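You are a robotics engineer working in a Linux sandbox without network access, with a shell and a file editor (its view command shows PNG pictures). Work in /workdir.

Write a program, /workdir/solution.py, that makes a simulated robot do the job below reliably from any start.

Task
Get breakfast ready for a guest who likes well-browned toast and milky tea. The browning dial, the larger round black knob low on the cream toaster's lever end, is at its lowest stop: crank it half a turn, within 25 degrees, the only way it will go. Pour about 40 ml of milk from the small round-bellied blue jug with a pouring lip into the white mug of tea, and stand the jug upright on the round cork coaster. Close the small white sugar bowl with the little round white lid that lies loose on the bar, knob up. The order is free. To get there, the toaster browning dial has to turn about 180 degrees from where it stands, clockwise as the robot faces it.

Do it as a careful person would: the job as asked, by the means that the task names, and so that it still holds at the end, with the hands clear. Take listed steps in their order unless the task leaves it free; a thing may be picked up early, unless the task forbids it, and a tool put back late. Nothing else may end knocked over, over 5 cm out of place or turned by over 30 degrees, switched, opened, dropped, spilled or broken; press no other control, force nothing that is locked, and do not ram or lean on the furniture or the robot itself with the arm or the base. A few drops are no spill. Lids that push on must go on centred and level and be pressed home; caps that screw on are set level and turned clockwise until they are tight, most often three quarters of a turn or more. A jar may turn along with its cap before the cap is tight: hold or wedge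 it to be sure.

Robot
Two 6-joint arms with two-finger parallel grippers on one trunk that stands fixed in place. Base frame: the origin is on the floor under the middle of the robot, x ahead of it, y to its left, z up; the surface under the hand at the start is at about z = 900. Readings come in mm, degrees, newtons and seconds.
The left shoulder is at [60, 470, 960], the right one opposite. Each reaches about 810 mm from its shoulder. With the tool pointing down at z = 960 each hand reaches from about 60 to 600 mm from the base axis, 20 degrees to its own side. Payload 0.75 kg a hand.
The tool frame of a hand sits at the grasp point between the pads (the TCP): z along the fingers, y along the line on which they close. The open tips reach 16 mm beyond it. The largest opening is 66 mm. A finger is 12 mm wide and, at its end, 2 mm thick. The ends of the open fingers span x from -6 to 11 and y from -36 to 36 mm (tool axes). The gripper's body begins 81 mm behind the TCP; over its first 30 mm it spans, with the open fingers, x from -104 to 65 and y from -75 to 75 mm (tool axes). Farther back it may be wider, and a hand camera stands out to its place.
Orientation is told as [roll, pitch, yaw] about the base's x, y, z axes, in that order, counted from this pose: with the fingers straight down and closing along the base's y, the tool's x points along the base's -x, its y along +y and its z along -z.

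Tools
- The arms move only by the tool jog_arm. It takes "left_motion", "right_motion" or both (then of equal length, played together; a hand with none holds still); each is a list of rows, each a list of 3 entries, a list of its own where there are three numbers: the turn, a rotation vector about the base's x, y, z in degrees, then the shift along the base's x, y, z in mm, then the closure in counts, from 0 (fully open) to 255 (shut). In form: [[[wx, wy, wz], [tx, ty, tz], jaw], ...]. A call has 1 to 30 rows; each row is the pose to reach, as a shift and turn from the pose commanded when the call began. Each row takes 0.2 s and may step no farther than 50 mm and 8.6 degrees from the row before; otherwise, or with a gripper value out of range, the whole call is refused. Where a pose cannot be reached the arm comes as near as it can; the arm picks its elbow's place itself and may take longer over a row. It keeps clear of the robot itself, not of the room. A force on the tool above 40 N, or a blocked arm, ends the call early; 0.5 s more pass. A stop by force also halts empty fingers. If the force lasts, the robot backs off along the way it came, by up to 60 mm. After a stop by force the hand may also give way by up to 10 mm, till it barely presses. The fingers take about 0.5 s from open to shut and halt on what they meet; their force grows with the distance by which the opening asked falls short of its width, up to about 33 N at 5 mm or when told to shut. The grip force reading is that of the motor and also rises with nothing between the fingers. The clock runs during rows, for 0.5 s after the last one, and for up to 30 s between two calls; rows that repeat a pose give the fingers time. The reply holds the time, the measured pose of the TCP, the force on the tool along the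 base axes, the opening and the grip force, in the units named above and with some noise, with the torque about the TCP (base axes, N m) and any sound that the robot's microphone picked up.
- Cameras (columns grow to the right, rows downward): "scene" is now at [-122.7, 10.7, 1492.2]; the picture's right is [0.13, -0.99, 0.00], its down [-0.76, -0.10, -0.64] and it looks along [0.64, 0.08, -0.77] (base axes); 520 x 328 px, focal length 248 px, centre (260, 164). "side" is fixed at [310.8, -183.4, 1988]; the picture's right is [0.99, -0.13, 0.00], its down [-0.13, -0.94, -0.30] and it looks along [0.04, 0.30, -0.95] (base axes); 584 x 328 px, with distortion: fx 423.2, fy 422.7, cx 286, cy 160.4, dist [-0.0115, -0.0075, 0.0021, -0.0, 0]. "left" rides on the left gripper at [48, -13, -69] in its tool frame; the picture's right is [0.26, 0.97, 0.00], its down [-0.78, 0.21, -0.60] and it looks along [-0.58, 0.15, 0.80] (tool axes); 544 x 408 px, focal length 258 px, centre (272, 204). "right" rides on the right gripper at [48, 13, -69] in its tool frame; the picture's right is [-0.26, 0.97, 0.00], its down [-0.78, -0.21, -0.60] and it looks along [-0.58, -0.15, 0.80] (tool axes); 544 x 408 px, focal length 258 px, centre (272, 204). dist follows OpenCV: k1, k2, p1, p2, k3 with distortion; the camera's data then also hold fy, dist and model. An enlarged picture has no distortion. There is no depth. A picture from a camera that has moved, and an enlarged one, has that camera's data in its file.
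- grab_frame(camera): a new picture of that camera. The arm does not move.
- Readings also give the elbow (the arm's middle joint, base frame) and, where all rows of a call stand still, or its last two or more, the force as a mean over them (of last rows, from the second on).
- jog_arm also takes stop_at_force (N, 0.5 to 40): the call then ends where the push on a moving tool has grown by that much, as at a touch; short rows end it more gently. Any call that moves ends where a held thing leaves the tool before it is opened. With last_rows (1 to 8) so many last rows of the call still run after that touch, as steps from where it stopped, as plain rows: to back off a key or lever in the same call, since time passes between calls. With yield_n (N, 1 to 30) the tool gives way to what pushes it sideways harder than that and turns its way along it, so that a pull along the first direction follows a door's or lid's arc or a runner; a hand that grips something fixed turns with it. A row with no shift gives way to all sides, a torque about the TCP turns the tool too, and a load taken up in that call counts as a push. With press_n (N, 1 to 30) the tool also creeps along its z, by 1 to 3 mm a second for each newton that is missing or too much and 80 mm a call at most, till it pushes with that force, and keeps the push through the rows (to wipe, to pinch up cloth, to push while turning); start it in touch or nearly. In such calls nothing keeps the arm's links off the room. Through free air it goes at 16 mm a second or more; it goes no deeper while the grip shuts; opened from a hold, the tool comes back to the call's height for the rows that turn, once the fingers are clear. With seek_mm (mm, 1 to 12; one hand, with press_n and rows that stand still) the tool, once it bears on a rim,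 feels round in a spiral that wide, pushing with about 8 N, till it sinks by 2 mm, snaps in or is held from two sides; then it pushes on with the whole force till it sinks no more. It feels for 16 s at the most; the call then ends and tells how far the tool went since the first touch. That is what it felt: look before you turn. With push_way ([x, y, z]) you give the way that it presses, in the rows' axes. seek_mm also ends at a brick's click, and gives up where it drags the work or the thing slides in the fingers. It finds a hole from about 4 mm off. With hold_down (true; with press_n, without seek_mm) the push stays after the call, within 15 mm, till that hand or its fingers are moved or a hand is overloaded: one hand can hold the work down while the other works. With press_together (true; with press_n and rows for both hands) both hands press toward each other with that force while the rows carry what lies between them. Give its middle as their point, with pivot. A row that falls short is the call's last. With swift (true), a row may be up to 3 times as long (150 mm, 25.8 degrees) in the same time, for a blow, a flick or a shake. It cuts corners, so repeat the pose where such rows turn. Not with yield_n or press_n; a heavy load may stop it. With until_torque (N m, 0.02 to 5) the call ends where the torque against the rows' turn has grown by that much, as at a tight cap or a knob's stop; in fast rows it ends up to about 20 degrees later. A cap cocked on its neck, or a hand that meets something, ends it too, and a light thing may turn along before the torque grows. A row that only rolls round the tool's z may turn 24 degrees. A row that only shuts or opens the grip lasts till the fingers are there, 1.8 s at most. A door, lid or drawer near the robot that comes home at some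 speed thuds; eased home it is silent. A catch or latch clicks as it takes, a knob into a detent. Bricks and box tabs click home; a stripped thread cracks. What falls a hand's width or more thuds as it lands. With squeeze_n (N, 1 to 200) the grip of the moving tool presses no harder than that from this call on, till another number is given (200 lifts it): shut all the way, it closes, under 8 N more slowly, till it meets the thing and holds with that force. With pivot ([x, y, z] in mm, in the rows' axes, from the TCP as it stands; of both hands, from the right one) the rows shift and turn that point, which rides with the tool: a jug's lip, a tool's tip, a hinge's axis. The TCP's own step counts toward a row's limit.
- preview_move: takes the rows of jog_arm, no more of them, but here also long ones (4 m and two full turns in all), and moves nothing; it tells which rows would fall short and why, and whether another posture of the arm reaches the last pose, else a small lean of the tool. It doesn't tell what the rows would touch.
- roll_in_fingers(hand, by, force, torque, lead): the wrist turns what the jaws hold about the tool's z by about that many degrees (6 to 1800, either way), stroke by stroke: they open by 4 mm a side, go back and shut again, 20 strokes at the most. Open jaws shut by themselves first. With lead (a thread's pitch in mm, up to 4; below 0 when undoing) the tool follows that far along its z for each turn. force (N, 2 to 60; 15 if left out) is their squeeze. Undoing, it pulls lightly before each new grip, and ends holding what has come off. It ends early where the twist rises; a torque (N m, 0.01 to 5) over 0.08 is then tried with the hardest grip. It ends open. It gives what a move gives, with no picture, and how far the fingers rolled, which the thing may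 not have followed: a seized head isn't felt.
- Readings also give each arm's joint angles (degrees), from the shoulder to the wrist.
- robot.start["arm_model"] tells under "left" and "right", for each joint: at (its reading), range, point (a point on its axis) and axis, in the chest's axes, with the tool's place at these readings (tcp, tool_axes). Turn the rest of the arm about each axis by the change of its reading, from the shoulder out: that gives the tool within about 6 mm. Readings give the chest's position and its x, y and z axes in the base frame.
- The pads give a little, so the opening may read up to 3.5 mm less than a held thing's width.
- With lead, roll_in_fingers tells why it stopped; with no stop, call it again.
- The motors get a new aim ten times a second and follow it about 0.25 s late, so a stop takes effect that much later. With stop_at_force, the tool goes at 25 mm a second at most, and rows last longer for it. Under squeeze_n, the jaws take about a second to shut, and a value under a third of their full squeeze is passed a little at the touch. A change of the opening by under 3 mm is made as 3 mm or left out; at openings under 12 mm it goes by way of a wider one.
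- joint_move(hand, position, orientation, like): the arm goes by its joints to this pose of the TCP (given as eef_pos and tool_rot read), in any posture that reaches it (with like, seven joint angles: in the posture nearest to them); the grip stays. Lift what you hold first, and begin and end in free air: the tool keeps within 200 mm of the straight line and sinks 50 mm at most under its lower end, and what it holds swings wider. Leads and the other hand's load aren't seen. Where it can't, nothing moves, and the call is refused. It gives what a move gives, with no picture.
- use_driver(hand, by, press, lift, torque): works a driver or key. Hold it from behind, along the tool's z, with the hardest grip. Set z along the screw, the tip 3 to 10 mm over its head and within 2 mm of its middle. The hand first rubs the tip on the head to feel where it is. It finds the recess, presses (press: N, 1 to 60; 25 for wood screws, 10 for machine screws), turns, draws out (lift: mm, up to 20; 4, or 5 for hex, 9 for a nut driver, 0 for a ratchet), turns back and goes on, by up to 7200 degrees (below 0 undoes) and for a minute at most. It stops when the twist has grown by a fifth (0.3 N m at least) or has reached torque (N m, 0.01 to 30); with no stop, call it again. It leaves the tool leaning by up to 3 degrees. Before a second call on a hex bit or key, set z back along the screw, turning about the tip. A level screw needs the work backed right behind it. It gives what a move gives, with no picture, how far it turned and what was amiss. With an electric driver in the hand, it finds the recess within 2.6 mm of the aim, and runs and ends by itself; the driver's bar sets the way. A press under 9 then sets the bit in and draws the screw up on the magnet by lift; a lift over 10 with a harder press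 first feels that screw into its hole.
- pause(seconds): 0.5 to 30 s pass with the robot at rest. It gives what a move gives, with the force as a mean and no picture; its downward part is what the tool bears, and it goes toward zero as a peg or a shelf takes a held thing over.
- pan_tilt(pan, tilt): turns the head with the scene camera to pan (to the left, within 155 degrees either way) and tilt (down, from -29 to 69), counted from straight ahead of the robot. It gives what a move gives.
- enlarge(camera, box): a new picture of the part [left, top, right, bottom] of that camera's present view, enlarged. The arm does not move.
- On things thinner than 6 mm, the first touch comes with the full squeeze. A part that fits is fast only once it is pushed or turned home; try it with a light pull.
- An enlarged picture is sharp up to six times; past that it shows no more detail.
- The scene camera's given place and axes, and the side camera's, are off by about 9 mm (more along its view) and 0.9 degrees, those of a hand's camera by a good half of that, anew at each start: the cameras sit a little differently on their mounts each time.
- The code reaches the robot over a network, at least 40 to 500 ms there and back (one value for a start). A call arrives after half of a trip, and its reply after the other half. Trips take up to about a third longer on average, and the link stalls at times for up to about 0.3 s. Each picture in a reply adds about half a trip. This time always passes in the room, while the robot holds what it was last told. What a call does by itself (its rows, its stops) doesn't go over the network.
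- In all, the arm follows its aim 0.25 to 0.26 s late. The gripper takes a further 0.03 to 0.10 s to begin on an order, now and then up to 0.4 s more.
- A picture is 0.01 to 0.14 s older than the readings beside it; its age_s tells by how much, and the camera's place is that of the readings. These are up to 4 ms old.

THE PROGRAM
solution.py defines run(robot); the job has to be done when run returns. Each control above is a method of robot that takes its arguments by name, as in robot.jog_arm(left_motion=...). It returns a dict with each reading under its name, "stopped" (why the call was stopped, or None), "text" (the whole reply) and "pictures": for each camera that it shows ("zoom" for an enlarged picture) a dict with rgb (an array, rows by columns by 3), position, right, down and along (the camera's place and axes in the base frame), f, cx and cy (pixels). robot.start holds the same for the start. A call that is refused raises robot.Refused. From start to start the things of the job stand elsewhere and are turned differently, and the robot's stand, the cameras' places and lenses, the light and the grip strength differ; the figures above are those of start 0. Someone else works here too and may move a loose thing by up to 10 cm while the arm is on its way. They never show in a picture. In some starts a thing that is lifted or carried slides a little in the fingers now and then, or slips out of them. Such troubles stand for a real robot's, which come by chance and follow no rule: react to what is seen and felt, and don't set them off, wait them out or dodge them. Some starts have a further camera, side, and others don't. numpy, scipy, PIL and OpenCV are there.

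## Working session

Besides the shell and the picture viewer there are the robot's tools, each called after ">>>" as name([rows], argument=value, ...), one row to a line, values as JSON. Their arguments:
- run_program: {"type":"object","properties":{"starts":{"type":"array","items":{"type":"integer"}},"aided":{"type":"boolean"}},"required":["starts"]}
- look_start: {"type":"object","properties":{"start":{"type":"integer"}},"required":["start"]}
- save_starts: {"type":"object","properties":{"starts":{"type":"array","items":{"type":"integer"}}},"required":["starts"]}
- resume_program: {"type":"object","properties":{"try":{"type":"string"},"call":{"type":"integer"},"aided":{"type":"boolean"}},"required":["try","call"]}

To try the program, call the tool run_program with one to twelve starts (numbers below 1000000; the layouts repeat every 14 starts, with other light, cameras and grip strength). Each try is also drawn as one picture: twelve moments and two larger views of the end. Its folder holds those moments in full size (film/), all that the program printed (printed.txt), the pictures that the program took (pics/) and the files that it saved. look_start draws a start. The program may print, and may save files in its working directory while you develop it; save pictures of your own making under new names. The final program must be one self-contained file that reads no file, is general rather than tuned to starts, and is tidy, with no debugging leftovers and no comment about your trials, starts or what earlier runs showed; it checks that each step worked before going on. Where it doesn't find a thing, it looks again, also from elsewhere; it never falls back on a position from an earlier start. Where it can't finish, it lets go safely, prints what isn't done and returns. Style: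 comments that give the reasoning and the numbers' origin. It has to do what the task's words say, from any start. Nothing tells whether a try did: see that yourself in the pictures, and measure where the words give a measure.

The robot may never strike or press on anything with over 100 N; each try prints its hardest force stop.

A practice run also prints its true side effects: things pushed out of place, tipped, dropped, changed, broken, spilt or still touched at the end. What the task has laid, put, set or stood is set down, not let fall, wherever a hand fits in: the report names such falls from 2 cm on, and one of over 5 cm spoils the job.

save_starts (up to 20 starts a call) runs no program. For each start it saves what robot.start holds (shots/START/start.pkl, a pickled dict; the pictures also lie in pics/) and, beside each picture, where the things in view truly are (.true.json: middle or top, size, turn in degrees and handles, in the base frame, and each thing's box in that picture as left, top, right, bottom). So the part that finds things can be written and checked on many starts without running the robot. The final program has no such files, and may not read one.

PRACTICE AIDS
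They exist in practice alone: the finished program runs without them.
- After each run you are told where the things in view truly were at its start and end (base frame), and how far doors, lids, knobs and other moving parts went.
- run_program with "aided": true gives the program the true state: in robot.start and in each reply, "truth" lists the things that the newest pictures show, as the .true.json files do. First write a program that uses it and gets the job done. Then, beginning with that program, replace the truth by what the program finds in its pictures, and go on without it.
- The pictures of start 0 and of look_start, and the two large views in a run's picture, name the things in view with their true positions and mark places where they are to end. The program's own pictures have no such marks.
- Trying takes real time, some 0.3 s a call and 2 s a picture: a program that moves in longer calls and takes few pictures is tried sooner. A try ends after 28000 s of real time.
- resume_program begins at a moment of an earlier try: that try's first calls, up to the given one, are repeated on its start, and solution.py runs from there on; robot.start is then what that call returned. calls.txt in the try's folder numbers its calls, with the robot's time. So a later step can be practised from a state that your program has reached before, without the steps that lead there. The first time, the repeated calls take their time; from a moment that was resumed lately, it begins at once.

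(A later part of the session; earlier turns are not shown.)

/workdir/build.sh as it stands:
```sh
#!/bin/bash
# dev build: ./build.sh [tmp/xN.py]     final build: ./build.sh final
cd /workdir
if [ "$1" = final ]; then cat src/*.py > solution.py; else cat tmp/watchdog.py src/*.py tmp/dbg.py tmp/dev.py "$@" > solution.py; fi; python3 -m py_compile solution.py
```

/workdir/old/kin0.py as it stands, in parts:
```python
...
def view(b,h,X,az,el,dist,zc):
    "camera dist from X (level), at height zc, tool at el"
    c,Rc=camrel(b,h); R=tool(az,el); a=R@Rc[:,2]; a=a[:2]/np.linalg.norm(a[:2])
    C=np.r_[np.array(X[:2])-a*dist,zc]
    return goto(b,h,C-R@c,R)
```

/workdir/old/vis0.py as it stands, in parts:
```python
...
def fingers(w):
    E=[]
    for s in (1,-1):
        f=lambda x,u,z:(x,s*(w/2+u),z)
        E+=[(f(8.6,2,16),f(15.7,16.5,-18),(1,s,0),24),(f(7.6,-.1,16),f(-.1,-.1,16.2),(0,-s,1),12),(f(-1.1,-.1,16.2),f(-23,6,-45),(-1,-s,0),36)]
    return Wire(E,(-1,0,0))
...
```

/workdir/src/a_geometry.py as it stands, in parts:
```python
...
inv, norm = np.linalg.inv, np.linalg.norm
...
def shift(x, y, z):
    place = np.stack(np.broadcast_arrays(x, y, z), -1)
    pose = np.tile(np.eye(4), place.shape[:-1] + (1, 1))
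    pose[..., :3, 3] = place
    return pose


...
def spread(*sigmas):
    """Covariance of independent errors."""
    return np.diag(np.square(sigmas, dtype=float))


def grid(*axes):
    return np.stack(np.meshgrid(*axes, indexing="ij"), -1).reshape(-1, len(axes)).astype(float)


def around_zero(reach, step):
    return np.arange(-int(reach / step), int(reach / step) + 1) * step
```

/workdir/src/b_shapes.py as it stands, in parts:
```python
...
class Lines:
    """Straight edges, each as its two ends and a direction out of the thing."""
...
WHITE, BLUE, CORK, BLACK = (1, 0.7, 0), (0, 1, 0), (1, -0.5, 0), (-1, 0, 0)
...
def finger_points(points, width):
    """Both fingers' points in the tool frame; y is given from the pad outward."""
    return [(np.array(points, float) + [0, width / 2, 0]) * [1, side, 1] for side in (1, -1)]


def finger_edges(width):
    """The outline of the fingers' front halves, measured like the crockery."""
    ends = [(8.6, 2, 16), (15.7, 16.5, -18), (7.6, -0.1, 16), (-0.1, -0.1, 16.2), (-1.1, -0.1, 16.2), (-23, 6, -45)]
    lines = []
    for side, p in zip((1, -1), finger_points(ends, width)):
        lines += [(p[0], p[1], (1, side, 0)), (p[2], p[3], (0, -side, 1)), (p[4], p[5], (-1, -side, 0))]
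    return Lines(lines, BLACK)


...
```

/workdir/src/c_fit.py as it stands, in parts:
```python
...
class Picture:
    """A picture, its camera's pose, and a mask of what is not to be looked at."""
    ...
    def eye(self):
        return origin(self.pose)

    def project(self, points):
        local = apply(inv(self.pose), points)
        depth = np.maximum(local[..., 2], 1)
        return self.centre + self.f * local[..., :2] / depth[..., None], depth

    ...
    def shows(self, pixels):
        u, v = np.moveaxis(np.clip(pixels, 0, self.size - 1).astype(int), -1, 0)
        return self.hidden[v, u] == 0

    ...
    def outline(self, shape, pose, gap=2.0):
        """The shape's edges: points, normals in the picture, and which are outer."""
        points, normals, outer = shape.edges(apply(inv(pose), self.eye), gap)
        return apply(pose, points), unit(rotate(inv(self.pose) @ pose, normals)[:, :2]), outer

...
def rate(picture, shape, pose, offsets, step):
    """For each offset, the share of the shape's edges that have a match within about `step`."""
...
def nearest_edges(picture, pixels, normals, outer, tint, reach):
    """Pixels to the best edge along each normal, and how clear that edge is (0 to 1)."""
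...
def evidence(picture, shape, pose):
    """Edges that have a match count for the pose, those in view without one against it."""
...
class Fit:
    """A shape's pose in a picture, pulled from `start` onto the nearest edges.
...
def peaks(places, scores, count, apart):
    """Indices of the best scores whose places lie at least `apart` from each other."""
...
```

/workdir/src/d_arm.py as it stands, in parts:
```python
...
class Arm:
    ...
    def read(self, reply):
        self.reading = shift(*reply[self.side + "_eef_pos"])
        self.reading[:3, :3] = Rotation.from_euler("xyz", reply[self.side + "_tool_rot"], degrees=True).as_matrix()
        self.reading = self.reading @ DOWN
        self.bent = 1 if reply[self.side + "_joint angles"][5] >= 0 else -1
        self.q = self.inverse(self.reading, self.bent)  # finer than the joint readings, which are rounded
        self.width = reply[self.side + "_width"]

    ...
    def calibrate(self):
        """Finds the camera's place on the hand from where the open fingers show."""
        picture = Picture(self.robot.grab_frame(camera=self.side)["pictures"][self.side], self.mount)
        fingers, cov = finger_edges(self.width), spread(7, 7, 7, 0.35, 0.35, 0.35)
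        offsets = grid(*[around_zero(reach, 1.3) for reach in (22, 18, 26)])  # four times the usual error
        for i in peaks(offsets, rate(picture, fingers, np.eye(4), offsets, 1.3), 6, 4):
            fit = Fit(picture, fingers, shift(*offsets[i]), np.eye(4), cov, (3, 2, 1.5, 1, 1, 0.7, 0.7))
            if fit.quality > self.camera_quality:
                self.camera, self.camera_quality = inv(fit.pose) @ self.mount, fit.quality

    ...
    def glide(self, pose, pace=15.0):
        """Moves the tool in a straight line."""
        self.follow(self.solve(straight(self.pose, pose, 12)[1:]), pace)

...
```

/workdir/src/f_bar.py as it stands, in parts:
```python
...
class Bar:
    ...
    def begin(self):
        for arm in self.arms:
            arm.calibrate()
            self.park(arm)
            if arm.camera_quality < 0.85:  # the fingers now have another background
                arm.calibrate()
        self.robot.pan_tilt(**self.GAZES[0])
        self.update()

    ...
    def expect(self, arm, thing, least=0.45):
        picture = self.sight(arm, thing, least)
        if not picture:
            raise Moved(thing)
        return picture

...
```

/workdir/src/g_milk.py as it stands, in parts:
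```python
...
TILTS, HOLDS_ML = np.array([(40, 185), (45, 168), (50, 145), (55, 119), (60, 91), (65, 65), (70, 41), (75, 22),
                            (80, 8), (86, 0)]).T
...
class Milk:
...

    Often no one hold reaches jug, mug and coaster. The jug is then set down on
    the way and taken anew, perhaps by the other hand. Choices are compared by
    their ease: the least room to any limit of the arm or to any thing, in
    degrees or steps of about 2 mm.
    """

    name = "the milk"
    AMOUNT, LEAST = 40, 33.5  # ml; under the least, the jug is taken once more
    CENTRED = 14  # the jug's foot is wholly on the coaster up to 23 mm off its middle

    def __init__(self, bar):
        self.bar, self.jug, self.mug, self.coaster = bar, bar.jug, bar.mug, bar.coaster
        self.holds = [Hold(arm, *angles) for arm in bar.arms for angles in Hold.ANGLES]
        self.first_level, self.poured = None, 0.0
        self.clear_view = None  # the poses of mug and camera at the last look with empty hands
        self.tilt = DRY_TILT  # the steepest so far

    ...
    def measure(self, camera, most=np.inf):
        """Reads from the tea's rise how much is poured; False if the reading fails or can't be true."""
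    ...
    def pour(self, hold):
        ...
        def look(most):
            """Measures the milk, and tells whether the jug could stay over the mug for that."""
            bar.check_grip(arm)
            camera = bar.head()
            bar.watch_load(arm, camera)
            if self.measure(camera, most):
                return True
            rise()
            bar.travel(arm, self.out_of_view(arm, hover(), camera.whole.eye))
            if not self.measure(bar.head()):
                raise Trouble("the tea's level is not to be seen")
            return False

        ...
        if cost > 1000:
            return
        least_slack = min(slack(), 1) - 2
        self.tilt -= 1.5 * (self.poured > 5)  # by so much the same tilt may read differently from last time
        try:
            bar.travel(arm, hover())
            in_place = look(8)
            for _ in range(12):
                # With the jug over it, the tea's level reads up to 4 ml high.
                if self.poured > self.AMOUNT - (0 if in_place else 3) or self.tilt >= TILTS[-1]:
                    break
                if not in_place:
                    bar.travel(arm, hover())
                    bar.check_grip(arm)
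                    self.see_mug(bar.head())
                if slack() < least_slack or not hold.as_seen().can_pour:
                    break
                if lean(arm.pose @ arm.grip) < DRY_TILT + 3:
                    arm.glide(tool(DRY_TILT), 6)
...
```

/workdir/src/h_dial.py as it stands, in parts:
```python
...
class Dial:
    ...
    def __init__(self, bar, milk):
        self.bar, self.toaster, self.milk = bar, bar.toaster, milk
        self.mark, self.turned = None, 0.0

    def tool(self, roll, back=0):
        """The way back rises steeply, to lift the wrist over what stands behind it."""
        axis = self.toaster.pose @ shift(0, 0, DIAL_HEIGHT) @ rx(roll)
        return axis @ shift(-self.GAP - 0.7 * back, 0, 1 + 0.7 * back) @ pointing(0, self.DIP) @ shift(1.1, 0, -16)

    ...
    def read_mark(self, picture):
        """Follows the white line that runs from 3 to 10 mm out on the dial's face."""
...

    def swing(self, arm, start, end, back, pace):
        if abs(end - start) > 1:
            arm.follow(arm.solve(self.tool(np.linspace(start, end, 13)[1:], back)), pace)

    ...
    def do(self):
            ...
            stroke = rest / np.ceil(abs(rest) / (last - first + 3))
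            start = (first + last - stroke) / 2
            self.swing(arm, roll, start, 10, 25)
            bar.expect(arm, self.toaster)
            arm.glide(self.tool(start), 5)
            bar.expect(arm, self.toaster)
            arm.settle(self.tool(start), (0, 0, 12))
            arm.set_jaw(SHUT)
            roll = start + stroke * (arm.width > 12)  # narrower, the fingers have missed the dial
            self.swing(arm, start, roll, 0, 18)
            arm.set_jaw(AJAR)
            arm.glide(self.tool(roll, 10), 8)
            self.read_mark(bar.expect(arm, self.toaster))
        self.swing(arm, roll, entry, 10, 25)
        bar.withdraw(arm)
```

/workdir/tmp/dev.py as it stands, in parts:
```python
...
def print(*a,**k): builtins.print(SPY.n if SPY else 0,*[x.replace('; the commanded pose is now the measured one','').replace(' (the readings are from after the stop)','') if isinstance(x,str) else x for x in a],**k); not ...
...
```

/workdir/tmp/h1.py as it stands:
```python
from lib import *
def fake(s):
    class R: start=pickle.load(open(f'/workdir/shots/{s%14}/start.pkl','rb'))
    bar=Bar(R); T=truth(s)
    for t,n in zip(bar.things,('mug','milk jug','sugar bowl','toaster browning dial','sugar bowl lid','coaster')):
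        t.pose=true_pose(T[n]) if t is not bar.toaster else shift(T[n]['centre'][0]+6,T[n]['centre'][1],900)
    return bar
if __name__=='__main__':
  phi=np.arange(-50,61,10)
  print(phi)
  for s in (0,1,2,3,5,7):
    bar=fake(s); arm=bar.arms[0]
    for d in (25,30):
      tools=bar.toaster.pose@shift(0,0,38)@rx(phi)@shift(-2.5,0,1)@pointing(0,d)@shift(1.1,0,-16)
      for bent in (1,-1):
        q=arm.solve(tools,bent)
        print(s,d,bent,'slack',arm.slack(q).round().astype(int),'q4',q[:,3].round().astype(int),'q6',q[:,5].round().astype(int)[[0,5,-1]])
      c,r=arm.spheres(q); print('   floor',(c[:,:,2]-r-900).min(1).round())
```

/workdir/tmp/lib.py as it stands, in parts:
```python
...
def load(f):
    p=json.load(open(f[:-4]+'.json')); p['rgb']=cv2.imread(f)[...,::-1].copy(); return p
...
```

```bash
cd /workdir/tmp && cat > q2.py <<'E'
from h1 import *
import os
P=[]
for s in list(range(14))+list(range(100,120)):
    st=pickle.load(open(f'/workdir/shots/{s}/start.pkl','rb'))
    for h in ('left','right'): P.append((s,h,st['pictures'][h]))
seen=set()
for f in sorted(glob.glob('/workdir/runs/0[12]*_start*/log.pkl'),reverse=True):
    s=int(f.split('start')[1].split('/')[0])
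    if s in seen: continue
    try: L=pickle.load(open(f,'rb'))
    except Exception as e: continue
    got=0
    for e in L:
        if e[0]=='call' and isinstance(e[2],str):
            if e[2]=='pan_tilt': break
            if e[2]=='grab_frame' and e[3]['camera'] in('left','right'): P.append((s,e[3]['camera'],e[4]['pictures'][e[3]['camera']])); got=1
    if got: seen.add(s)
pickle.dump(P,open('calpics.pkl','wb')); print(len(P))
E
python3 q2.py
cat > q3.py <<'E'
from h1 import *
P=pickle.load(open('calpics.pkl','rb')); bar=fake(0); R=[]
for s,side,d in P:
    arm=bar.arms[side=='right']
    p=Picture(d,arm.mount); fingers,cov=finger_edges(66),spread(7,7,7,.35,.35,.35)
    offsets = grid(*[around_zero(reach, 1.3) for reach in (22, 18, 26)]); sc=rate(p, fingers, np.eye(4), offsets, 1.3)
    fs=[Fit(p, fingers, shift(*offsets[i]), np.eye(4), cov, (3, 2, 1.5, 1, 1, 0.7, 0.7)) for i in peaks(offsets,sc,6,4)]
    def res(f):
        points,normals,outer=p.outline(fingers,f.pose); pixels,depth=p.project(points); scale=p.f/depth
        miss,clear=nearest_edges(p,pixels,normals,outer,fingers.tint,8); sh=p.shows(pixels)
        cnt=[int(norm(e-b)/2)+1 for b,e,o in fingers.lines]; idx=np.repeat(np.arange(6),cnt)
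        return np.array([np.median((miss/scale)[(idx==i)&sh]) if ((idx==i)&sh).any() else np.nan for i in range(6)])
    ev=[evidence(p,fingers,f.pose) for f in fs]; b=fs[int(np.argmax(ev))]; q=max(fs,key=lambda f:f.quality)
    others=[(e,f.quality) for e,f in zip(ev,fs) if norm(f.step[:3]-b.step[:3])>2]
    o=max(others,default=(0,0))
    print(s,side,'q%.2f ev%.0f'%(b.quality,max(ev)),-b.step[:3],'| next ev%.0f q%.2f'%o,'DIFF' if norm(q.step[:3]-b.step[:3])>1 else '',res(b),flush=True)
E
time python3 q3.py > q3.txt; awk '{print}' q3.txt | sort -t q -k2 | head -40; grep -c . q3.txt; grep DIFF q3.txt
```

```text
137
108 left q0.70 ev50 [-0.93 -4.09  3.66] | next ev39 q0.63  [-0.01  0.19 -0.08 -0.57 -1.51 -0.47]
11 left q0.76 ev53 [-4.13 -0.03  0.47] | next ev46 q0.69  [-0.    0.28 -0.01 -0.82 -0.55  0.11]
11 left q0.76 ev53 [-4.16 -0.    0.55] | next ev46 q0.69  [-0.01  0.28 -0.01 -0.83 -0.5   0.15]
9 left q0.78 ev59 [-1.96  2.84  4.96] | next ev50 q0.77  [-0.71 -0.84 -0.01 -0.02  0.07 -0.07]
9 left q0.78 ev59 [-1.96  2.84  4.96] | next ev50 q0.78  [-0.71 -0.86 -0.   -0.02  0.07 -0.06]
39 left q0.80 ev59 [-1.71  1.55  6.18] | next ev49 q0.79  [-0.7  -0.65 -0.04 -0.01  0.06 -0.02]
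50 left q0.80 ev59 [-2.72  2.52  2.85] | next ev42 q0.75  [ 0.   -0.06  0.01  0.71  0.72  0.  ]
29 right q0.82 ev52 [-8.19 -8.12  8.42] | next ev33 q0.66  [-0.18 -1.65 -0.55  0.01  0.03 -0.06]
29 right q0.83 ev51 [-8.2  -8.06  8.45] | next ev41 q0.68  [-0.23 -1.74 -0.69 -0.    0.12 -0.04]
50 left q0.84 ev59 [-2.66  2.42  2.68] | next ev37 q0.71  [ 0.01 -0.06 -0.    0.7   0.6  -0.01]
10 left q0.88 ev56 [-3.    1.61 12.67] | next ev33 q0.69  [-0.6  -0.94 -0.18 -0.05  0.12 -0.05]
39 left q0.89 ev60 [-1.71  1.63  6.38] | next ev48 q0.75  [-0.62 -0.57 -0.01 -0.01  0.25 -0.04]
106 right q0.90 ev58 [-2.85 -0.9   7.96] | next ev44 q0.74  [-0.36 -0.79 -0.12  0.05  0.3  -0.03]
4 right q0.90 ev60 [ 3.18  1.37 -9.63] | next ev57 q0.84  [0.62 0.6  0.02 0.03 0.01 0.1 ]
60 right q0.91 ev59 [ 3.02 -2.09 -6.64] | next ev57 q0.83  [ 0.56  0.29  0.05 -0.04  0.04  0.08]
0 right q0.91 ev62 [10.38 -4.11 -2.83] | next ev42 q0.73  [-0.01 -0.01  0.18  0.    0.98  0.06]
0 right q0.91 ev62 [10.39 -4.11 -2.84] | next ev42 q0.72  [-0.01 -0.01  0.2  -0.    0.96  0.06]
105 left q0.92 ev60 [ 1.02 -0.37 -3.25] | next ev50 q0.78  [-0.12 -0.05  0.    0.19  0.21  0.03]
110 right q0.94 ev60 [ 3.3  -0.28  1.04] | next ev42 q0.73  [-0.13 -0.37  0.01  0.29  0.72  0.03]
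22 left q0.94 ev63 [ 0.44  0.75 -0.26] | next ev47 q0.75  [-0.06  0.05 -0.01  0.07 -0.03  0.02]
61 right q0.96 ev62 [  0.17  -1.33 -10.65] | next ev46 q0.76  [-0.25 -0.23  0.21  0.24  0.4   0.06]
107 right q0.96 ev63 [ 1.35 -0.22 -0.89] | next ev43 q0.74  [-0.11 -0.39  0.08  0.06  0.54  0.  ]
13 right q0.96 ev63 [-5.61  4.27 -1.82] | next ev60 q0.93  [ 0.38  0.06  0.01 -0.13 -0.19  0.07]
58 left q0.96 ev64 [ 0.9   0.58 -1.25] | next ev50 q0.79  [ 0.27  0.68  0.06 -0.06 -0.4  -0.01]
53 left q0.96 ev64 [ 2.51 -4.18  1.03] | next ev43 q0.71  [ 0.    0.26 -0.01 -0.03 -0.2   0.04]
52 left q0.96 ev64 [-0.02 -0.2   1.63] | next ev43 q0.63  [-0.54 -0.3   0.    0.01 -0.07  0.02]
118 right q0.96 ev65 [ 7.07 -4.49 -2.07] | next ev46 q0.80  [ 0.03  0.05  0.01 -0.01  0.76  0.08]
53 right q0.97 ev63 [ 0.02 -1.76 -7.37] | next ev49 q0.83  [-0.06 -0.2   0.11  0.12  0.47  0.02]
12 right q0.97 ev63 [ 1.34 -3.84  8.  ] | next ev40 q0.74  [ 0.05 -0.07  0.06 -0.1  -0.01 -0.03]
116 left q0.97 ev63 [-0.61  1.18 -1.12] | next ev52 q0.80  [-0.   -0.05  0.03  0.53  0.29  0.01]
55 left q0.97 ev64 [1.38 0.28 4.6 ] | next ev38 q0.76  [-0.04  0.06 -0.02  0.01  0.04 -0.01]
111 left q0.98 ev58 [0.06 9.15 8.89] | next ev40 q0.74  [-0.18 -0.02 -0.02  0.16 -0.04  0.02]
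104 left q0.98 ev61 [ 1.22  1.21 10.23] | next ev12 q0.34  [-0.2  -0.21 -0.02  0.05  0.1  -0.01]
31 right q0.98 ev61 [ 3.86  1.18 -3.96] | next ev55 q0.78  [ 0.56  0.62  0.03 -0.   -0.03  0.01]
118 left q0.98 ev61 [0.55 1.56 4.92] | next ev40 q0.74  [ 0.05  0.55 -0.   -0.41 -0.3  -0.04]
15 right q0.98 ev62 [ 1.51 -8.8   8.47] | next ev39 q0.70  [ 0.13 -0.04  0.02 -0.11 -0.18 -0.02]
102 right q0.98 ev62 [-5.89  2.57  8.89] | next ev42 q0.79  [ 0.   -0.12 -0.01 -0.03 -0.11 -0.02]
7 left q0.98 ev62 [-7.64 -1.99  1.37] | next ev60 q0.93  [-0.11 -0.03 -0.01  0.22  0.13  0.  ]
61 left q0.98 ev63 [ 2.2  -1.38 -9.63] | next ev41 q0.76  [-0.16 -0.08  0.04  0.25  0.12  0.03]
48 left q0.98 ev63 [-1.93  1.91  3.15] | next ev40 q0.70  [-0.    0.1  -0.04 -0.02  0.07 -0.04]
137
real	0m54.568s
user	0m53.847s
sys	0m0.204s
```

```bash
cd /workdir/tmp && cat > q4.py <<'E'
from h1 import *
P=pickle.load(open('calpics.pkl','rb')); bar=fake(0); R=[]
for s,side,d in P:
    arm=bar.arms[side=='right']
    p=Picture(d,arm.mount); fingers,cov=finger_edges(66),spread(7,7,7,.35,.35,.35)
    offsets = grid(*[around_zero(reach, 1.3) for reach in (22, 18, 26)]); sc=rate(p, fingers, np.eye(4), offsets, 1.3)
    fs=[Fit(p, fingers, shift(*offsets[i]), np.eye(4), cov, (3, 2, 1.5, 1, 1, 0.7, 0.7)) for i in peaks(offsets,sc,6,4)]
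    b=max(fs,key=lambda f:evidence(p,fingers,f.pose)); row=[np.r_[b.quality,evidence(p,fingers,b.pose),b.step]]
    for sg in (1,2,5):
        f=Fit(p,fingers,b.pose,np.eye(4),spread(7,7,7,sg,sg,sg),(4,4,3,3,2,1.5,1,1))
        row.append(np.r_[f.quality,evidence(p,fingers,f.pose),f.step])
    R.append(row)
    if b.quality<.93: print(s,side); print(np.array(row))
R=np.array(R); print(R.mean(0)); print(R.std(0)); print(np.percentile(R[:,:,0],[0,5,10,25],axis=0))
E
python3 q4.py
```

```text
0 right
[[  0.91  62.26 -10.38   4.11   2.83  -0.03  -0.01   0.01]
 [  1.    65.87 -10.59   4.08   3.39  -0.54  -0.01  -0.14]
 [  1.    66.22 -10.56   4.02   3.36  -0.77   0.02  -0.35]
 [  1.    66.26 -10.53   3.98   3.34  -0.89   0.04  -0.49]]
4 right
[[ 0.9  59.61 -3.18 -1.37  9.63  0.05  0.03 -0.01]
 [ 0.99 66.33 -3.04 -1.67 10.31  0.2   0.08 -0.49]
 [ 0.99 66.35 -3.03 -1.69 10.28  0.18  0.1  -0.54]
 [ 0.99 66.29 -3.02 -1.7  10.26  0.16  0.11 -0.56]]
9 left
[[ 0.78 58.75  1.96 -2.84 -4.96 -0.09 -0.01  0.03]
 [ 0.98 64.34  1.93 -2.59 -5.96 -0.23 -0.06  0.6 ]
 [ 0.98 64.53  1.94 -2.56 -5.98 -0.18 -0.07  0.67]
 [ 0.98 64.53  1.95 -2.55 -5.99 -0.16 -0.07  0.7 ]]
10 left
[[  0.88  56.     3.    -1.61 -12.67  -0.04  -0.02  -0.01]
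 [  0.98  60.95   3.05  -1.31 -13.68  -0.17   0.14   0.52]
 [  0.98  61.04   3.08  -1.28 -13.71  -0.12   0.2    0.59]
 [  0.98  61.05   3.09  -1.26 -13.73  -0.08   0.22   0.63]]
11 left
[[ 0.76 53.14  4.13  0.03 -0.47  0.07 -0.03 -0.03]
 [ 0.99 66.35  3.89 -0.19 -0.97  0.51  0.31 -0.54]
 [ 0.99 66.57  3.92 -0.21 -1.04  0.59  0.43 -0.54]
 [ 0.99 66.6   3.94 -0.21 -1.07  0.62  0.48 -0.53]]
105 left
[[ 0.92 59.67 -1.02  0.37  3.25 -0.08  0.02  0.13]
 [ 0.98 61.08 -0.95  0.53  3.27  0.04  0.21  0.43]
 [ 0.98 61.56 -0.91  0.58  3.23  0.17  0.31  0.55]
 [ 0.98 61.75 -0.89  0.6   3.19  0.25  0.37  0.61]]
106 right
[[ 0.9  58.36  2.85  0.9  -7.96 -0.06 -0.03  0.07]
 [ 0.98 62.51  2.88  1.22 -8.52 -0.42  0.14  0.38]
 [ 0.98 62.86  2.89  1.22 -8.54 -0.5   0.23  0.37]
 [ 0.98 63.03  2.9   1.21 -8.56 -0.55  0.27  0.35]]
108 left
[[ 0.7  50.3   0.93  4.09 -3.66  0.02 -0.02 -0.02]
 [ 0.99 64.33  1.24  3.41 -5.48  0.82  0.16 -0.42]
 [ 0.99 64.48  1.27  3.42 -5.54  0.96  0.23 -0.36]
 [ 0.99 64.48  1.28  3.42 -5.56  1.    0.25 -0.34]]
39 left
[[ 0.89 59.73  1.71 -1.63 -6.38 -0.02  0.02  0.  ]
 [ 0.99 64.7   1.69 -1.37 -7.15 -0.    0.12  0.57]
 [ 0.99 64.95  1.72 -1.32 -7.22  0.13  0.18  0.7 ]
 [ 0.99 64.98  1.74 -1.3  -7.26  0.19  0.22  0.75]]
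39 left
[[ 0.8  59.38  1.71 -1.55 -6.18 -0.07  0.01  0.02]
 [ 0.99 64.86  1.68 -1.3  -7.1  -0.11  0.12  0.6 ]
 [ 0.99 64.94  1.71 -1.25 -7.17 -0.04  0.17  0.71]
 [ 0.99 64.96  1.72 -1.24 -7.18 -0.01  0.18  0.75]]
29 right
[[  0.82  52.05   8.19   8.12  -8.42  -0.01  -0.03   0.  ]
 [  0.99  61.18   8.56   8.57  -9.99  -0.64   0.35   0.11]
 [  0.99  61.75   8.6    8.54 -10.08  -0.87   0.54   0.  ]
 [  0.99  61.88   8.62   8.52 -10.11  -0.95   0.61  -0.04]]
29 right
[[  0.83  50.57   8.2    8.06  -8.45  -0.01  -0.02  -0.  ]
 [  1.    60.37   8.55   8.59 -10.01  -0.56   0.39   0.15]
 [  1.    60.78   8.6    8.56 -10.11  -0.77   0.6    0.07]
 [  1.    60.82   8.62   8.55 -10.14  -0.85   0.65   0.03]]
60 right
[[ 0.91 58.93 -3.02  2.09  6.64  0.01  0.05 -0.02]
 [ 0.96 63.91 -2.83  1.84  7.08  0.    0.46 -0.55]
 [ 0.97 64.42 -2.77  1.79  6.98 -0.14  0.67 -0.69]
 [ 0.97 63.96 -2.74  1.77  6.94 -0.2   0.74 -0.74]]
50 left
[[ 0.8  58.64  2.72 -2.52 -2.85 -0.08  0.01  0.04]
 [ 0.99 66.02  2.83 -2.15 -2.03 -0.25 -0.2   0.59]
 [ 0.98 65.78  2.83 -2.13 -2.04 -0.23 -0.26  0.64]
 [ 0.98 65.8   2.82 -2.12 -2.04 -0.22 -0.28  0.66]]
50 left
[[ 0.84 59.21  2.66 -2.42 -2.68 -0.09  0.01  0.05]
 [ 0.98 65.27  2.79 -2.11 -2.01 -0.22 -0.2   0.56]
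 [ 0.98 65.41  2.79 -2.08 -2.01 -0.18 -0.24  0.64]
 [ 0.98 65.45  2.79 -2.07 -2.01 -0.17 -0.26  0.66]]
9 left
[[ 0.78 58.84  1.96 -2.84 -4.96 -0.09 -0.01  0.03]
 [ 0.98 64.57  1.93 -2.59 -5.97 -0.23 -0.06  0.6 ]
 [ 0.98 64.63  1.94 -2.56 -5.98 -0.19 -0.07  0.67]
 [ 0.98 64.66  1.94 -2.54 -5.99 -0.16 -0.07  0.7 ]]
0 right
[[  0.91  62.27 -10.39   4.11   2.84  -0.03  -0.01   0.  ]
 [  1.    65.82 -10.59   4.07   3.39  -0.53  -0.01  -0.15]
 [  1.    66.16 -10.57   4.01   3.38  -0.77   0.02  -0.36]
 [  1.    66.2  -10.54   3.97   3.35  -0.9    0.05  -0.5 ]]
11 left
[[ 0.76 52.86  4.16  0.   -0.55  0.07 -0.03 -0.03]
 [ 0.99 66.4   3.89 -0.19 -0.98  0.5   0.31 -0.54]
 [ 1.   66.65  3.92 -0.21 -1.05  0.59  0.44 -0.54]
 [ 0.99 66.58  3.93 -0.21 -1.06  0.62  0.47 -0.53]]
[[ 0.97 63.78  0.63  0.68 -1.56 -0.01  0.01  0.  ]
 [ 0.99 65.38  0.66  0.7  -1.64 -0.02  0.07  0.03]
 [ 0.99 65.46  0.67  0.7  -1.66 -0.03  0.1   0.03]
 [ 0.99 65.47  0.68  0.7  -1.67 -0.03  0.11  0.03]]
[[0.06 3.3  4.12 3.23 5.12 0.07 0.03 0.08]
 [0.01 1.69 4.14 3.23 5.28 0.26 0.2  0.29]
 [0.01 1.64 4.14 3.22 5.27 0.33 0.27 0.34]
 [0.01 1.63 4.14 3.22 5.27 0.36 0.3  0.36]]
[[0.7  0.95 0.95 0.95]
 [0.82 0.98 0.98 0.98]
 [0.91 0.98 0.98 0.98]
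 [0.98 0.99 0.99 0.99]]
```

```bash
cd /workdir/tmp && cat > q5.py <<'E'
from h1 import *
P=pickle.load(open('calpics.pkl','rb')); bar=fake(0); R=[]
for s,side,d in P:
    arm=bar.arms[side=='right']
    p=Picture(d,arm.mount); fingers,cov=finger_edges(66),spread(7,7,7,1,1,1)
    offsets = grid(*[around_zero(reach, 1.3) for reach in (22, 18, 26)]); sc=rate(p, fingers, np.eye(4), offsets, 1.3)
    fs=[Fit(p, fingers, shift(*offsets[i]), np.eye(4), cov, (4,4,3,3,2,1.5,1,0.7)) for i in peaks(offsets,sc,6,4)]
    b=max(fs,key=lambda f:f.quality); o=max([f.quality for f in fs if norm(f.step[:3]-b.step[:3])>1.5],default=0); n=sum(norm(f.step[:3]-b.step[:3])<1.5 for f in fs)
    R.append((b.quality,o,n,b.quality-o))
    if b.quality<.96 or b.quality-o<.13: print(s,side,round(b.quality,2),round(o,2),n,b.step)
R=np.array(R); print(np.percentile(R,[0,5,25,50,95,100],axis=0))
E
python3 q5.py
```

```text
0 left 0.98 0.91 3 [-3.28 -0.84  2.84  0.15  0.09  0.17]
1 right 1.0 0.94 5 [ 3.91 -0.79 -1.06  0.16 -0.09 -0.34]
2 left 1.0 0.95 3 [-1.52  2.31  4.59 -0.06 -0.19  0.12]
2 right 1.0 0.93 3 [ 4.85  0.07 -0.65 -0.27 -0.22  0.33]
3 left 0.98 0.91 3 [ 5.12 -2.81 -2.   -0.14  0.14  0.27]
4 left 1.0 0.91 3 [ 8.3   1.92 -1.26  0.26 -0.02  0.22]
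4 right 0.99 0.95 4 [-3.03 -1.66 10.29  0.2   0.09 -0.48]
5 right 1.0 0.91 4 [ 4.44 -1.49  2.75 -0.07  0.09  0.2 ]
6 left 1.0 0.91 3 [ 8.66 -7.28 -4.01 -0.38  0.34 -0.14]
7 left 0.98 0.93 3 [ 7.69  2.09 -1.36  0.01 -0.01  0.35]
8 right 0.99 0.91 4 [ 2.8   7.59  0.09 -0.07 -0.02 -0.28]
9 left 0.98 0.93 4 [ 1.93 -2.59 -5.96 -0.23 -0.06  0.59]
9 right 1.0 0.96 4 [-2.18 -1.88  5.52  0.09 -0.06 -0.06]
10 right 0.99 0.88 4 [-4.41  5.64  8.08 -0.14 -0.35 -0.04]
13 left 0.99 0.95 3 [ 6.69 -0.47 -6.45 -0.18  0.05 -0.  ]
13 right 1.0 0.95 4 [ 5.76 -4.37  1.71 -0.04  0.55 -0.39]
100 left 1.0 0.92 3 [ 8.1   3.68 -0.94 -0.06 -0.1   0.01]
101 right 0.98 0.95 4 [ 3.12  4.3  -2.01  0.15  0.07 -0.44]
102 right 0.97 0.92 3 [ 5.98 -2.56 -9.06 -0.06  0.43 -0.05]
103 left 0.99 0.94 2 [ 3.55  6.48 -2.67 -0.17  0.02  0.26]
104 right 0.99 0.92 3 [ 4.57  1.43 -3.83  0.11  0.16 -0.04]
105 left 0.95 0.94 3 [-0.95  0.51  3.24 -0.01  0.17  0.4 ]
106 right 0.95 0.78 3 [ 2.87  1.22 -8.5  -0.39  0.12  0.39]
107 left 0.99 0.91 3 [ 4.79  0.53 -6.26  0.36  0.06  0.14]
107 right 1.0 0.91 4 [-1.28  0.33  0.72 -0.55  0.23  0.07]
108 right 1.0 0.92 3 [ 5.76  2.8  -2.85 -0.31 -0.18 -0.36]
109 right 0.99 0.91 3 [-3.73  2.35  4.61  0.13 -0.02 -0.4 ]
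110 left 0.98 0.96 4 [  7.48   3.29 -10.21  -0.16   0.28  -0.17]
111 right 1.0 0.95 4 [-0.81 -2.58 -0.63  0.03 -0.32 -0.13]
112 right 1.0 0.91 5 [ 1.94  0.44 -1.18 -0.09  0.02 -0.18]
114 left 1.0 0.93 3 [-1.25  2.29 -0.88 -0.28 -0.1   0.22]
115 left 0.99 0.94 3 [ 6.76  2.58 -2.33  0.14  0.45  0.13]
115 right 0.99 0.97 4 [-5.91 -3.49  9.55  0.05  0.35 -0.24]
116 left 1.0 0.94 3 [ 0.77 -0.97  1.48 -0.1   0.05  0.5 ]
116 right 0.99 0.94 4 [ 4.1   3.07 -5.85 -0.   -0.02 -0.21]
117 right 1.0 0.91 5 [-0.37 -0.16  2.72 -0.3   0.01 -0.08]
5 right 1.0 0.91 4 [ 4.44 -1.49  2.74 -0.08  0.11  0.2 ]
39 left 0.99 0.9 3 [ 1.68 -1.31 -7.09 -0.12  0.11  0.58]
22 left 0.94 0.79 5 [-0.38 -0.7   0.21  0.11  0.18  0.18]
15 left 0.99 0.87 3 [-0.9   1.73  2.16  0.15 -0.17 -0.03]
60 left 1.0 0.92 4 [-0.7  -0.39  0.17  0.04 -0.02  0.18]
60 right 0.96 0.92 3 [-2.84  1.86  7.07  0.04  0.42 -0.52]
59 left 1.0 0.92 3 [ 1.43  6.24 -2.81  0.34 -0.29  0.1 ]
59 right 0.99 0.95 4 [ 5.34 -0.43 -1.64 -0.04  0.16 -0.11]
58 right 0.99 0.95 4 [ 0.7   3.55  3.63  0.18  0.37 -0.14]
57 right 1.0 0.94 5 [-3.81 -7.01  6.29 -0.13 -0.25 -0.13]
56 right 1.0 0.93 5 [ 5.43 -1.88 -7.19 -0.05  0.21 -0.22]
55 right 0.99 0.92 4 [-0.97 -4.12  1.11 -0.07  0.12 -0.03]
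54 right 0.99 0.94 4 [ 1.09 -0.21 -2.45 -0.05  0.21 -0.45]
53 right 0.98 0.93 4 [-0.01  1.82  7.43 -0.32  0.22  0.18]
51 right 1.0 0.95 4 [ 4.93 -4.87 -8.37  0.23  0.09 -0.33]
50 right 1.0 0.91 3 [ 3.66 -3.85 -5.56 -0.11  0.1  -0.04]
44 right 0.99 0.92 4 [ 0.05 -0.61  3.63 -0.11  0.28 -0.21]
31 left 0.99 0.94 3 [  6.18   1.73 -10.41  -0.31  -0.19   0.12]
31 right 0.98 0.95 4 [-3.7  -1.45  4.53  0.29  0.1  -0.45]
9 left 0.98 0.93 4 [ 1.93 -2.59 -5.96 -0.23 -0.06  0.59]
9 right 1.0 0.95 4 [-2.18 -1.87  5.52  0.09 -0.06 -0.06]
27 right 1.0 0.95 4 [ 0.7   3.27 -1.2   0.15  0.24 -0.44]
18 right 0.99 0.92 4 [-2.68  3.22  1.4   0.    0.19 -0.36]
0 left 0.98 0.91 3 [-3.29 -0.84  2.86  0.15  0.08  0.17]
20 right 1.0 0.92 5 [ 0.33 -4.62  2.25 -0.24 -0.1  -0.01]
19 left 0.99 0.95 4 [ 4.26 -0.52  2.78  0.29 -0.12 -0.14]
16 right 1.0 0.92 3 [-1.54  2.84  4.77 -0.33  0.11 -0.08]
2 left 1.0 0.94 3 [-1.52  2.31  4.59 -0.06 -0.19  0.12]
2 right 1.0 0.95 3 [ 4.85  0.07 -0.63 -0.26 -0.23  0.34]
[[0.94 0.   2.   0.  ]
 [0.97 0.7  3.   0.04]
 [0.98 0.75 3.   0.07]
 [0.99 0.79 4.   0.19]
 [1.   0.95 5.   0.29]
 [1.   0.97 6.   0.99]]
```

```bash
cd /workdir/tmp && cat > q6.py <<'E'
from h1 import *
P=pickle.load(open('calpics.pkl','rb')); bar=fake(0); R=[]
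def fe(width,k):
    ends = [(8.6, 2, 16), (15.7, 16.5, -18), (7.6, -0.1, 16), (-0.1, -0.1, 16.2), (-1.1, -0.1, 16.2), (-23, 6, -45)]
    lines = []
    for side, p in zip((1, -1), finger_points(ends, width)):
        lines += [(p[0], p[1], (1, side, 0)), (p[4], p[5], (-1, -side, 0))]+k*[(p[2], p[3], (0, -side, 1))]
    return Lines(lines, BLACK)
K=int(sys.argv[1]); SG=float(sys.argv[2])
for s,side,d in P:
    arm=bar.arms[side=='right']
    p=Picture(d,arm.mount); fingers,cov=fe(66,K),spread(7,7,7,SG,SG,SG)
    offsets = grid(*[around_zero(reach, 1.3) for reach in (22, 18, 26)]); sc=rate(p, fingers, np.eye(4), offsets, 1.3)
    fs=[Fit(p, fingers, shift(*offsets[i]), np.eye(4), cov, (4,4,3,3,2,1.5,1,0.7)) for i in peaks(offsets,sc,6,4)]
    b=max(fs,key=lambda f:f.quality); os_=[f for f in fs if norm(f.step[:3]-b.step[:3])>1.5]; o=max(os_,key=lambda f:f.quality,default=None); n=6-len(os_)
    oq=o.quality if o else 0
    R.append((b.quality,oq,n,b.quality-oq))
    if b.quality<.93 or b.quality-oq<.1: print(s,side,round(b.quality,2),round(oq,2),n,b.step,o and o.step-b.step)
R=np.array(R); print(np.percentile(R,[0,5,25,50,95,100],axis=0))
E
(python3 q6.py 1 1 | head -8 ) & python3 q6.py 4 1 > q6.txt; wait; echo; cat q6.txt
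```

```text
0 left 0.98 0.91 3 [-3.28 -0.84  2.84  0.15  0.09  0.17] [ 2.41 -2.95 -7.15 -0.17 -0.07 -0.85]
1 right 1.0 0.94 5 [ 3.91 -0.79 -1.06  0.16 -0.09 -0.34] [ 2.21  3.41 -7.31  0.12  0.08  0.93]
2 left 1.0 0.95 3 [-1.52  2.31  4.59 -0.06 -0.19  0.12] [ 2.29 -3.07 -6.87 -0.04  0.23 -0.86]
2 right 1.0 0.93 3 [ 4.85  0.07 -0.65 -0.27 -0.22  0.33] [  4.19  -2.48 -12.33   0.36   0.34  -0.75]
3 left 0.98 0.91 3 [ 5.12 -2.81 -2.   -0.14  0.14  0.27] [ 2.47 -3.36 -7.8  -0.03 -0.03 -0.71]
4 left 1.0 0.91 3 [ 8.3   1.92 -1.26  0.26 -0.02  0.22] [ 1.95 -3.33 -7.11 -0.26 -0.01 -0.76]
4 right 0.99 0.95 4 [-3.03 -1.66 10.29  0.2   0.09 -0.48] [ 2.22  3.07 -7.09  0.14  0.01  0.99]
5 right 1.0 0.91 4 [ 4.44 -1.49  2.75 -0.07  0.09  0.2 ] [ 2.09  3.23 -7.26  0.2  -0.    0.73]

7 left 0.99 0.89 3 [ 7.68  2.09 -1.3  -0.   -0.02  0.35] [ 1.74 -3.43 -6.29  0.12 -0.26 -0.77]
8 right 0.99 0.9 3 [ 2.82  7.61 -0.04 -0.1   0.02 -0.27] [ 2.75  3.55 -8.39 -0.21 -0.13  0.93]
9 right 1.0 0.92 3 [-2.18 -1.88  5.54  0.1  -0.07 -0.07] [ 2.25  3.17 -6.61 -0.3   0.17  0.83]
105 left 0.96 0.87 4 [-0.98  0.53  3.36 -0.02  0.15  0.4 ] [ 2.01 -3.19 -6.49  0.14 -0.21 -1.02]
115 right 0.99 0.93 4 [-5.93 -3.49  9.6   0.04  0.33 -0.24] [ 1.89  3.02 -6.13 -0.15 -0.28  1.04]
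22 left 0.95 0.87 4 [-0.4  -0.72  0.27  0.12  0.17  0.16] [ 2.06 -3.32 -6.66  0.16 -0.28 -1.01]
60 right 0.93 0.85 4 [-2.9   1.84  7.26  0.06  0.36 -0.5 ] [ 2.18  3.28 -7.2  -0.19 -0.31  1.06]
59 left 1.0 0.91 3 [ 1.42  6.21 -2.76  0.37 -0.29  0.07] [ 1.56 -3.   -5.13  0.02 -0.04 -0.93]
55 right 0.99 0.89 4 [-1.   -4.12  1.24 -0.06  0.09 -0.01] [ 1.71  3.08 -5.6  -0.16 -0.16  0.94]
[[0.93 0.   2.   0.06]
 [0.98 0.62 3.   0.09]
 [0.99 0.73 3.   0.13]
 [0.99 0.82 4.   0.17]
 [1.   0.89 5.   0.37]
 [1.   0.93 6.   1.  ]]
```

```bash
cd /workdir/tmp && (python3 q6.py 6 1 > q6a.txt) & cd /workdir/tmp && python3 q6.py 8 0.7 > q6.txt; wait; cat q6a.txt; echo; cat q6.txt
```

```text
102 right 0.92 0.79 2 [ 6.   -2.55 -9.15 -0.07  0.45 -0.05] [ 1.56  3.49 -5.78 -0.16 -0.66  0.79]
115 right 0.99 0.9 4 [-5.94 -3.49  9.61  0.04  0.32 -0.23] [ 1.89  3.01 -6.1  -0.15 -0.28  1.03]
60 right 0.92 0.82 3 [-2.89  1.86  7.23  0.03  0.36 -0.49] [ 2.17  3.26 -7.16 -0.17 -0.32  1.05]
[[0.92 0.   2.   0.09]
 [0.98 0.61 3.   0.13]
 [0.99 0.71 3.   0.16]
 [0.99 0.8  3.   0.2 ]
 [1.   0.86 5.   0.38]
 [1.   0.9  6.   1.  ]]

102 right 0.9 0.66 2 [ 5.96 -2.53 -9.14 -0.02  0.3  -0.01] [-4.69 -5.44  8.72  0.22 -0.19 -0.06]
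60 right 0.91 0.77 2 [-2.94  1.9   7.3   0.15  0.2  -0.36] [ 2.18  3.17 -7.14 -0.33 -0.24  0.76]
[[0.9  0.   2.   0.1 ]
 [0.98 0.52 2.   0.17]
 [0.99 0.67 3.   0.23]
 [0.99 0.71 3.   0.28]
 [1.   0.82 5.   0.46]
 [1.   0.89 6.   1.  ]]
```

```bash
cd /workdir && cp -r src old/src_023 && python3 - <<'E'
import re
def sub(f,a,b):
    s=open(f).read(); assert s.count(a)==1,(f,a,s.count(a)); open(f,'w').write(s.replace(a,b))
sub('src/b_shapes.py','''    """The outline of the fingers' front halves, measured like the crockery."""
''','''    """The outline of the fingers' front halves, measured like the crockery.

    Only the gap between the short edges at the tips tells how far off they are, so these count six times.
    """
''')
sub('src/b_shapes.py','''        lines += [(p[0], p[1], (1, side, 0)), (p[2], p[3], (0, -side, 1)), (p[4], p[5], (-1, -side, 0))]
''','''        lines += [(p[0], p[1], (1, side, 0)), (p[4], p[5], (-1, -side, 0))] + 6 * [(p[2], p[3], (0, -side, 1))]
''')
sub('src/d_arm.py','spread(7, 7, 7, 0.35, 0.35, 0.35)','spread(7, 7, 7, 1, 1, 1)')
sub('src/d_arm.py','np.eye(4), cov, (3, 2, 1.5, 1, 1, 0.7, 0.7))','np.eye(4), cov, (4, 4, 3, 3, 2, 1.5, 1, 0.7))')
sub('src/f_bar.py','''            if arm.camera_quality < 0.85:  # the fingers now have another background
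                arm.calibrate()
''','''            arm.calibrate()  # the fingers now have another background; the better fit counts
''')
sub('src/h_dial.py','''        self.mark, self.turned = None, 0.0
''','''        self.mark, self.turned, self.gap = None, 0.0, self.GAP
''')
sub('src/h_dial.py','shift(-self.GAP - 0.7 * back','shift(-self.gap - 0.7 * back')
sub('src/h_dial.py','''    def swing(self''','''    def check_stroke(self, arm):
        """Reads the mark. If the toaster has given way, the fingers have pushed it, and keep that much farther off."""
        expected = inv(self.toaster.pose) @ arm.pose
        self.read_mark(self.bar.expect(arm, self.toaster))
        pushed = (expected - inv(self.toaster.pose) @ arm.pose)[0, 3]
        if pushed > 2.5:  # two looks at a toaster that stands still differ by about 1 mm
            self.gap += pushed

    def swing(self''')
sub('src/h_dial.py','''            roll = start + stroke * (arm.width > 12)  # narrower, the fingers have missed the dial
            self.swing(arm, start, roll, 0, 18)
''','''            roll = start + stroke
            if arm.width < 12:  # the fingers have missed the dial
                roll, self.gap = start, self.GAP
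            self.swing(arm, start, roll, 0, 18)
''')
sub('src/h_dial.py','''            arm.glide(self.tool(roll, 10), 8)
            self.read_mark(bar.expect(arm, self.toaster))
''','''            arm.glide(self.tool(roll, 10), 8)
            self.check_stroke(arm)
''')
E
grep -h "Done\|poured" runs/02[23]_*/printed.txt | awk '/poured [0-9]/{printf "%s ", $3} /Done/{print " -> " $0}'
```

```text
40.6  -> 264 Done: dial turned 182 degrees, 42 ml poured, jug and lid in place.
42.4  -> 223 Done: dial turned 179 degrees, 37 ml poured, jug and lid in place.
37.9  -> 245 Done: dial turned 182 degrees, 38 ml poured, jug and lid in place.
37.9  -> 324 Done: dial turned 180 degrees, 38 ml poured, jug and lid in place.
38.8  -> 326 Done: dial turned 180 degrees, 39 ml poured, jug and lid in place.
37.0  -> 257 Done: dial turned 182 degrees, 37 ml poured, jug and lid in place.
37.9  -> 285 Done: dial turned 183 degrees, 39 ml poured, jug and lid in place.
39.7  -> 378 Done: dial turned 181 degrees, 41 ml poured, jug and lid in place.
38.8  -> 328 Done: dial turned 181 degrees, 37 ml poured, jug and lid in place.
37.9  -> 332 Done: dial turned 182 degrees, 37 ml poured, jug and lid in place.
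37.9  -> 300 Done: dial turned 181 degrees, 35 ml poured, jug and lid in place.
39.7  -> 264 Done: dial turned 181 degrees, 40 ml poured, jug and lid in place.
37.9  -> 376 Done: dial turned 178 degrees, 39 ml poured, jug and lid in place.
40.6  -> 325 Done: dial turned 182 degrees, 34 ml poured, jug and lid in place.
37.0  -> 241 Done: dial turned 181 degrees, 38 ml poured, jug and lid in place.
39.7  -> 275 Done: dial turned 181 degrees, 41 ml poured, jug and lid in place.
37.9  -> 369 Done: dial turned 181 degrees, 38 ml poured, jug and lid in place.
37.9  -> 373 Done: dial turned 179 degrees, 37 ml poured, jug and lid in place.
38.8  -> 361 Done: dial turned 179 degrees, 40 ml poured, jug and lid in place.
39.7  -> 287 Done: dial turned 181 degrees, 40 ml poured, jug and lid in place.
```

```bash
cd /workdir && cat > tmp/sub.py <<'E'
def sub(f,a,b):
    s=open(f).read(); assert s.count(a)==1,(f,a,s.count(a)); open(f,'w').write(s.replace(a,b))
E
python3 - <<'E'
exec(open('tmp/sub.py').read())
f='src/g_milk.py'
sub(f,'''    AMOUNT, LEAST = 40, 33.5  # ml; under the least, the jug is taken once more
''','''    AMOUNT, ENOUGH, LEAST = 40, 37, 33.5  # ml; a pour ends at enough, and under the least the jug is taken again
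''')
sub(f,'''            if self.measure(camera, most):
                return True
''','''            # With the jug over it the tea's level reads up to 6 ml high, so enough counts only in a clear view.
            if self.measure(camera, most) and self.poured < self.ENOUGH:
                return True
''')
sub(f,'''                # With the jug over it, the tea's level reads up to 4 ml high.
                if self.poured > self.AMOUNT - (0 if in_place else 3) or self.tilt >= TILTS[-1]:
''','''                if self.poured >= self.ENOUGH or self.tilt >= TILTS[-1]:
''')
E
./build.sh && cat tmp/watchdog.py
```

```text
import threading as _th, os as _os, sys as _sys, faulthandler as _fh
def _bark():
    print('WATCHDOG: real time limit', flush=True); _fh.dump_traceback(file=_sys.stdout); _os._exit(3)
_w=_th.Timer(4800,_bark); _w.daemon=True; _w.start()
```

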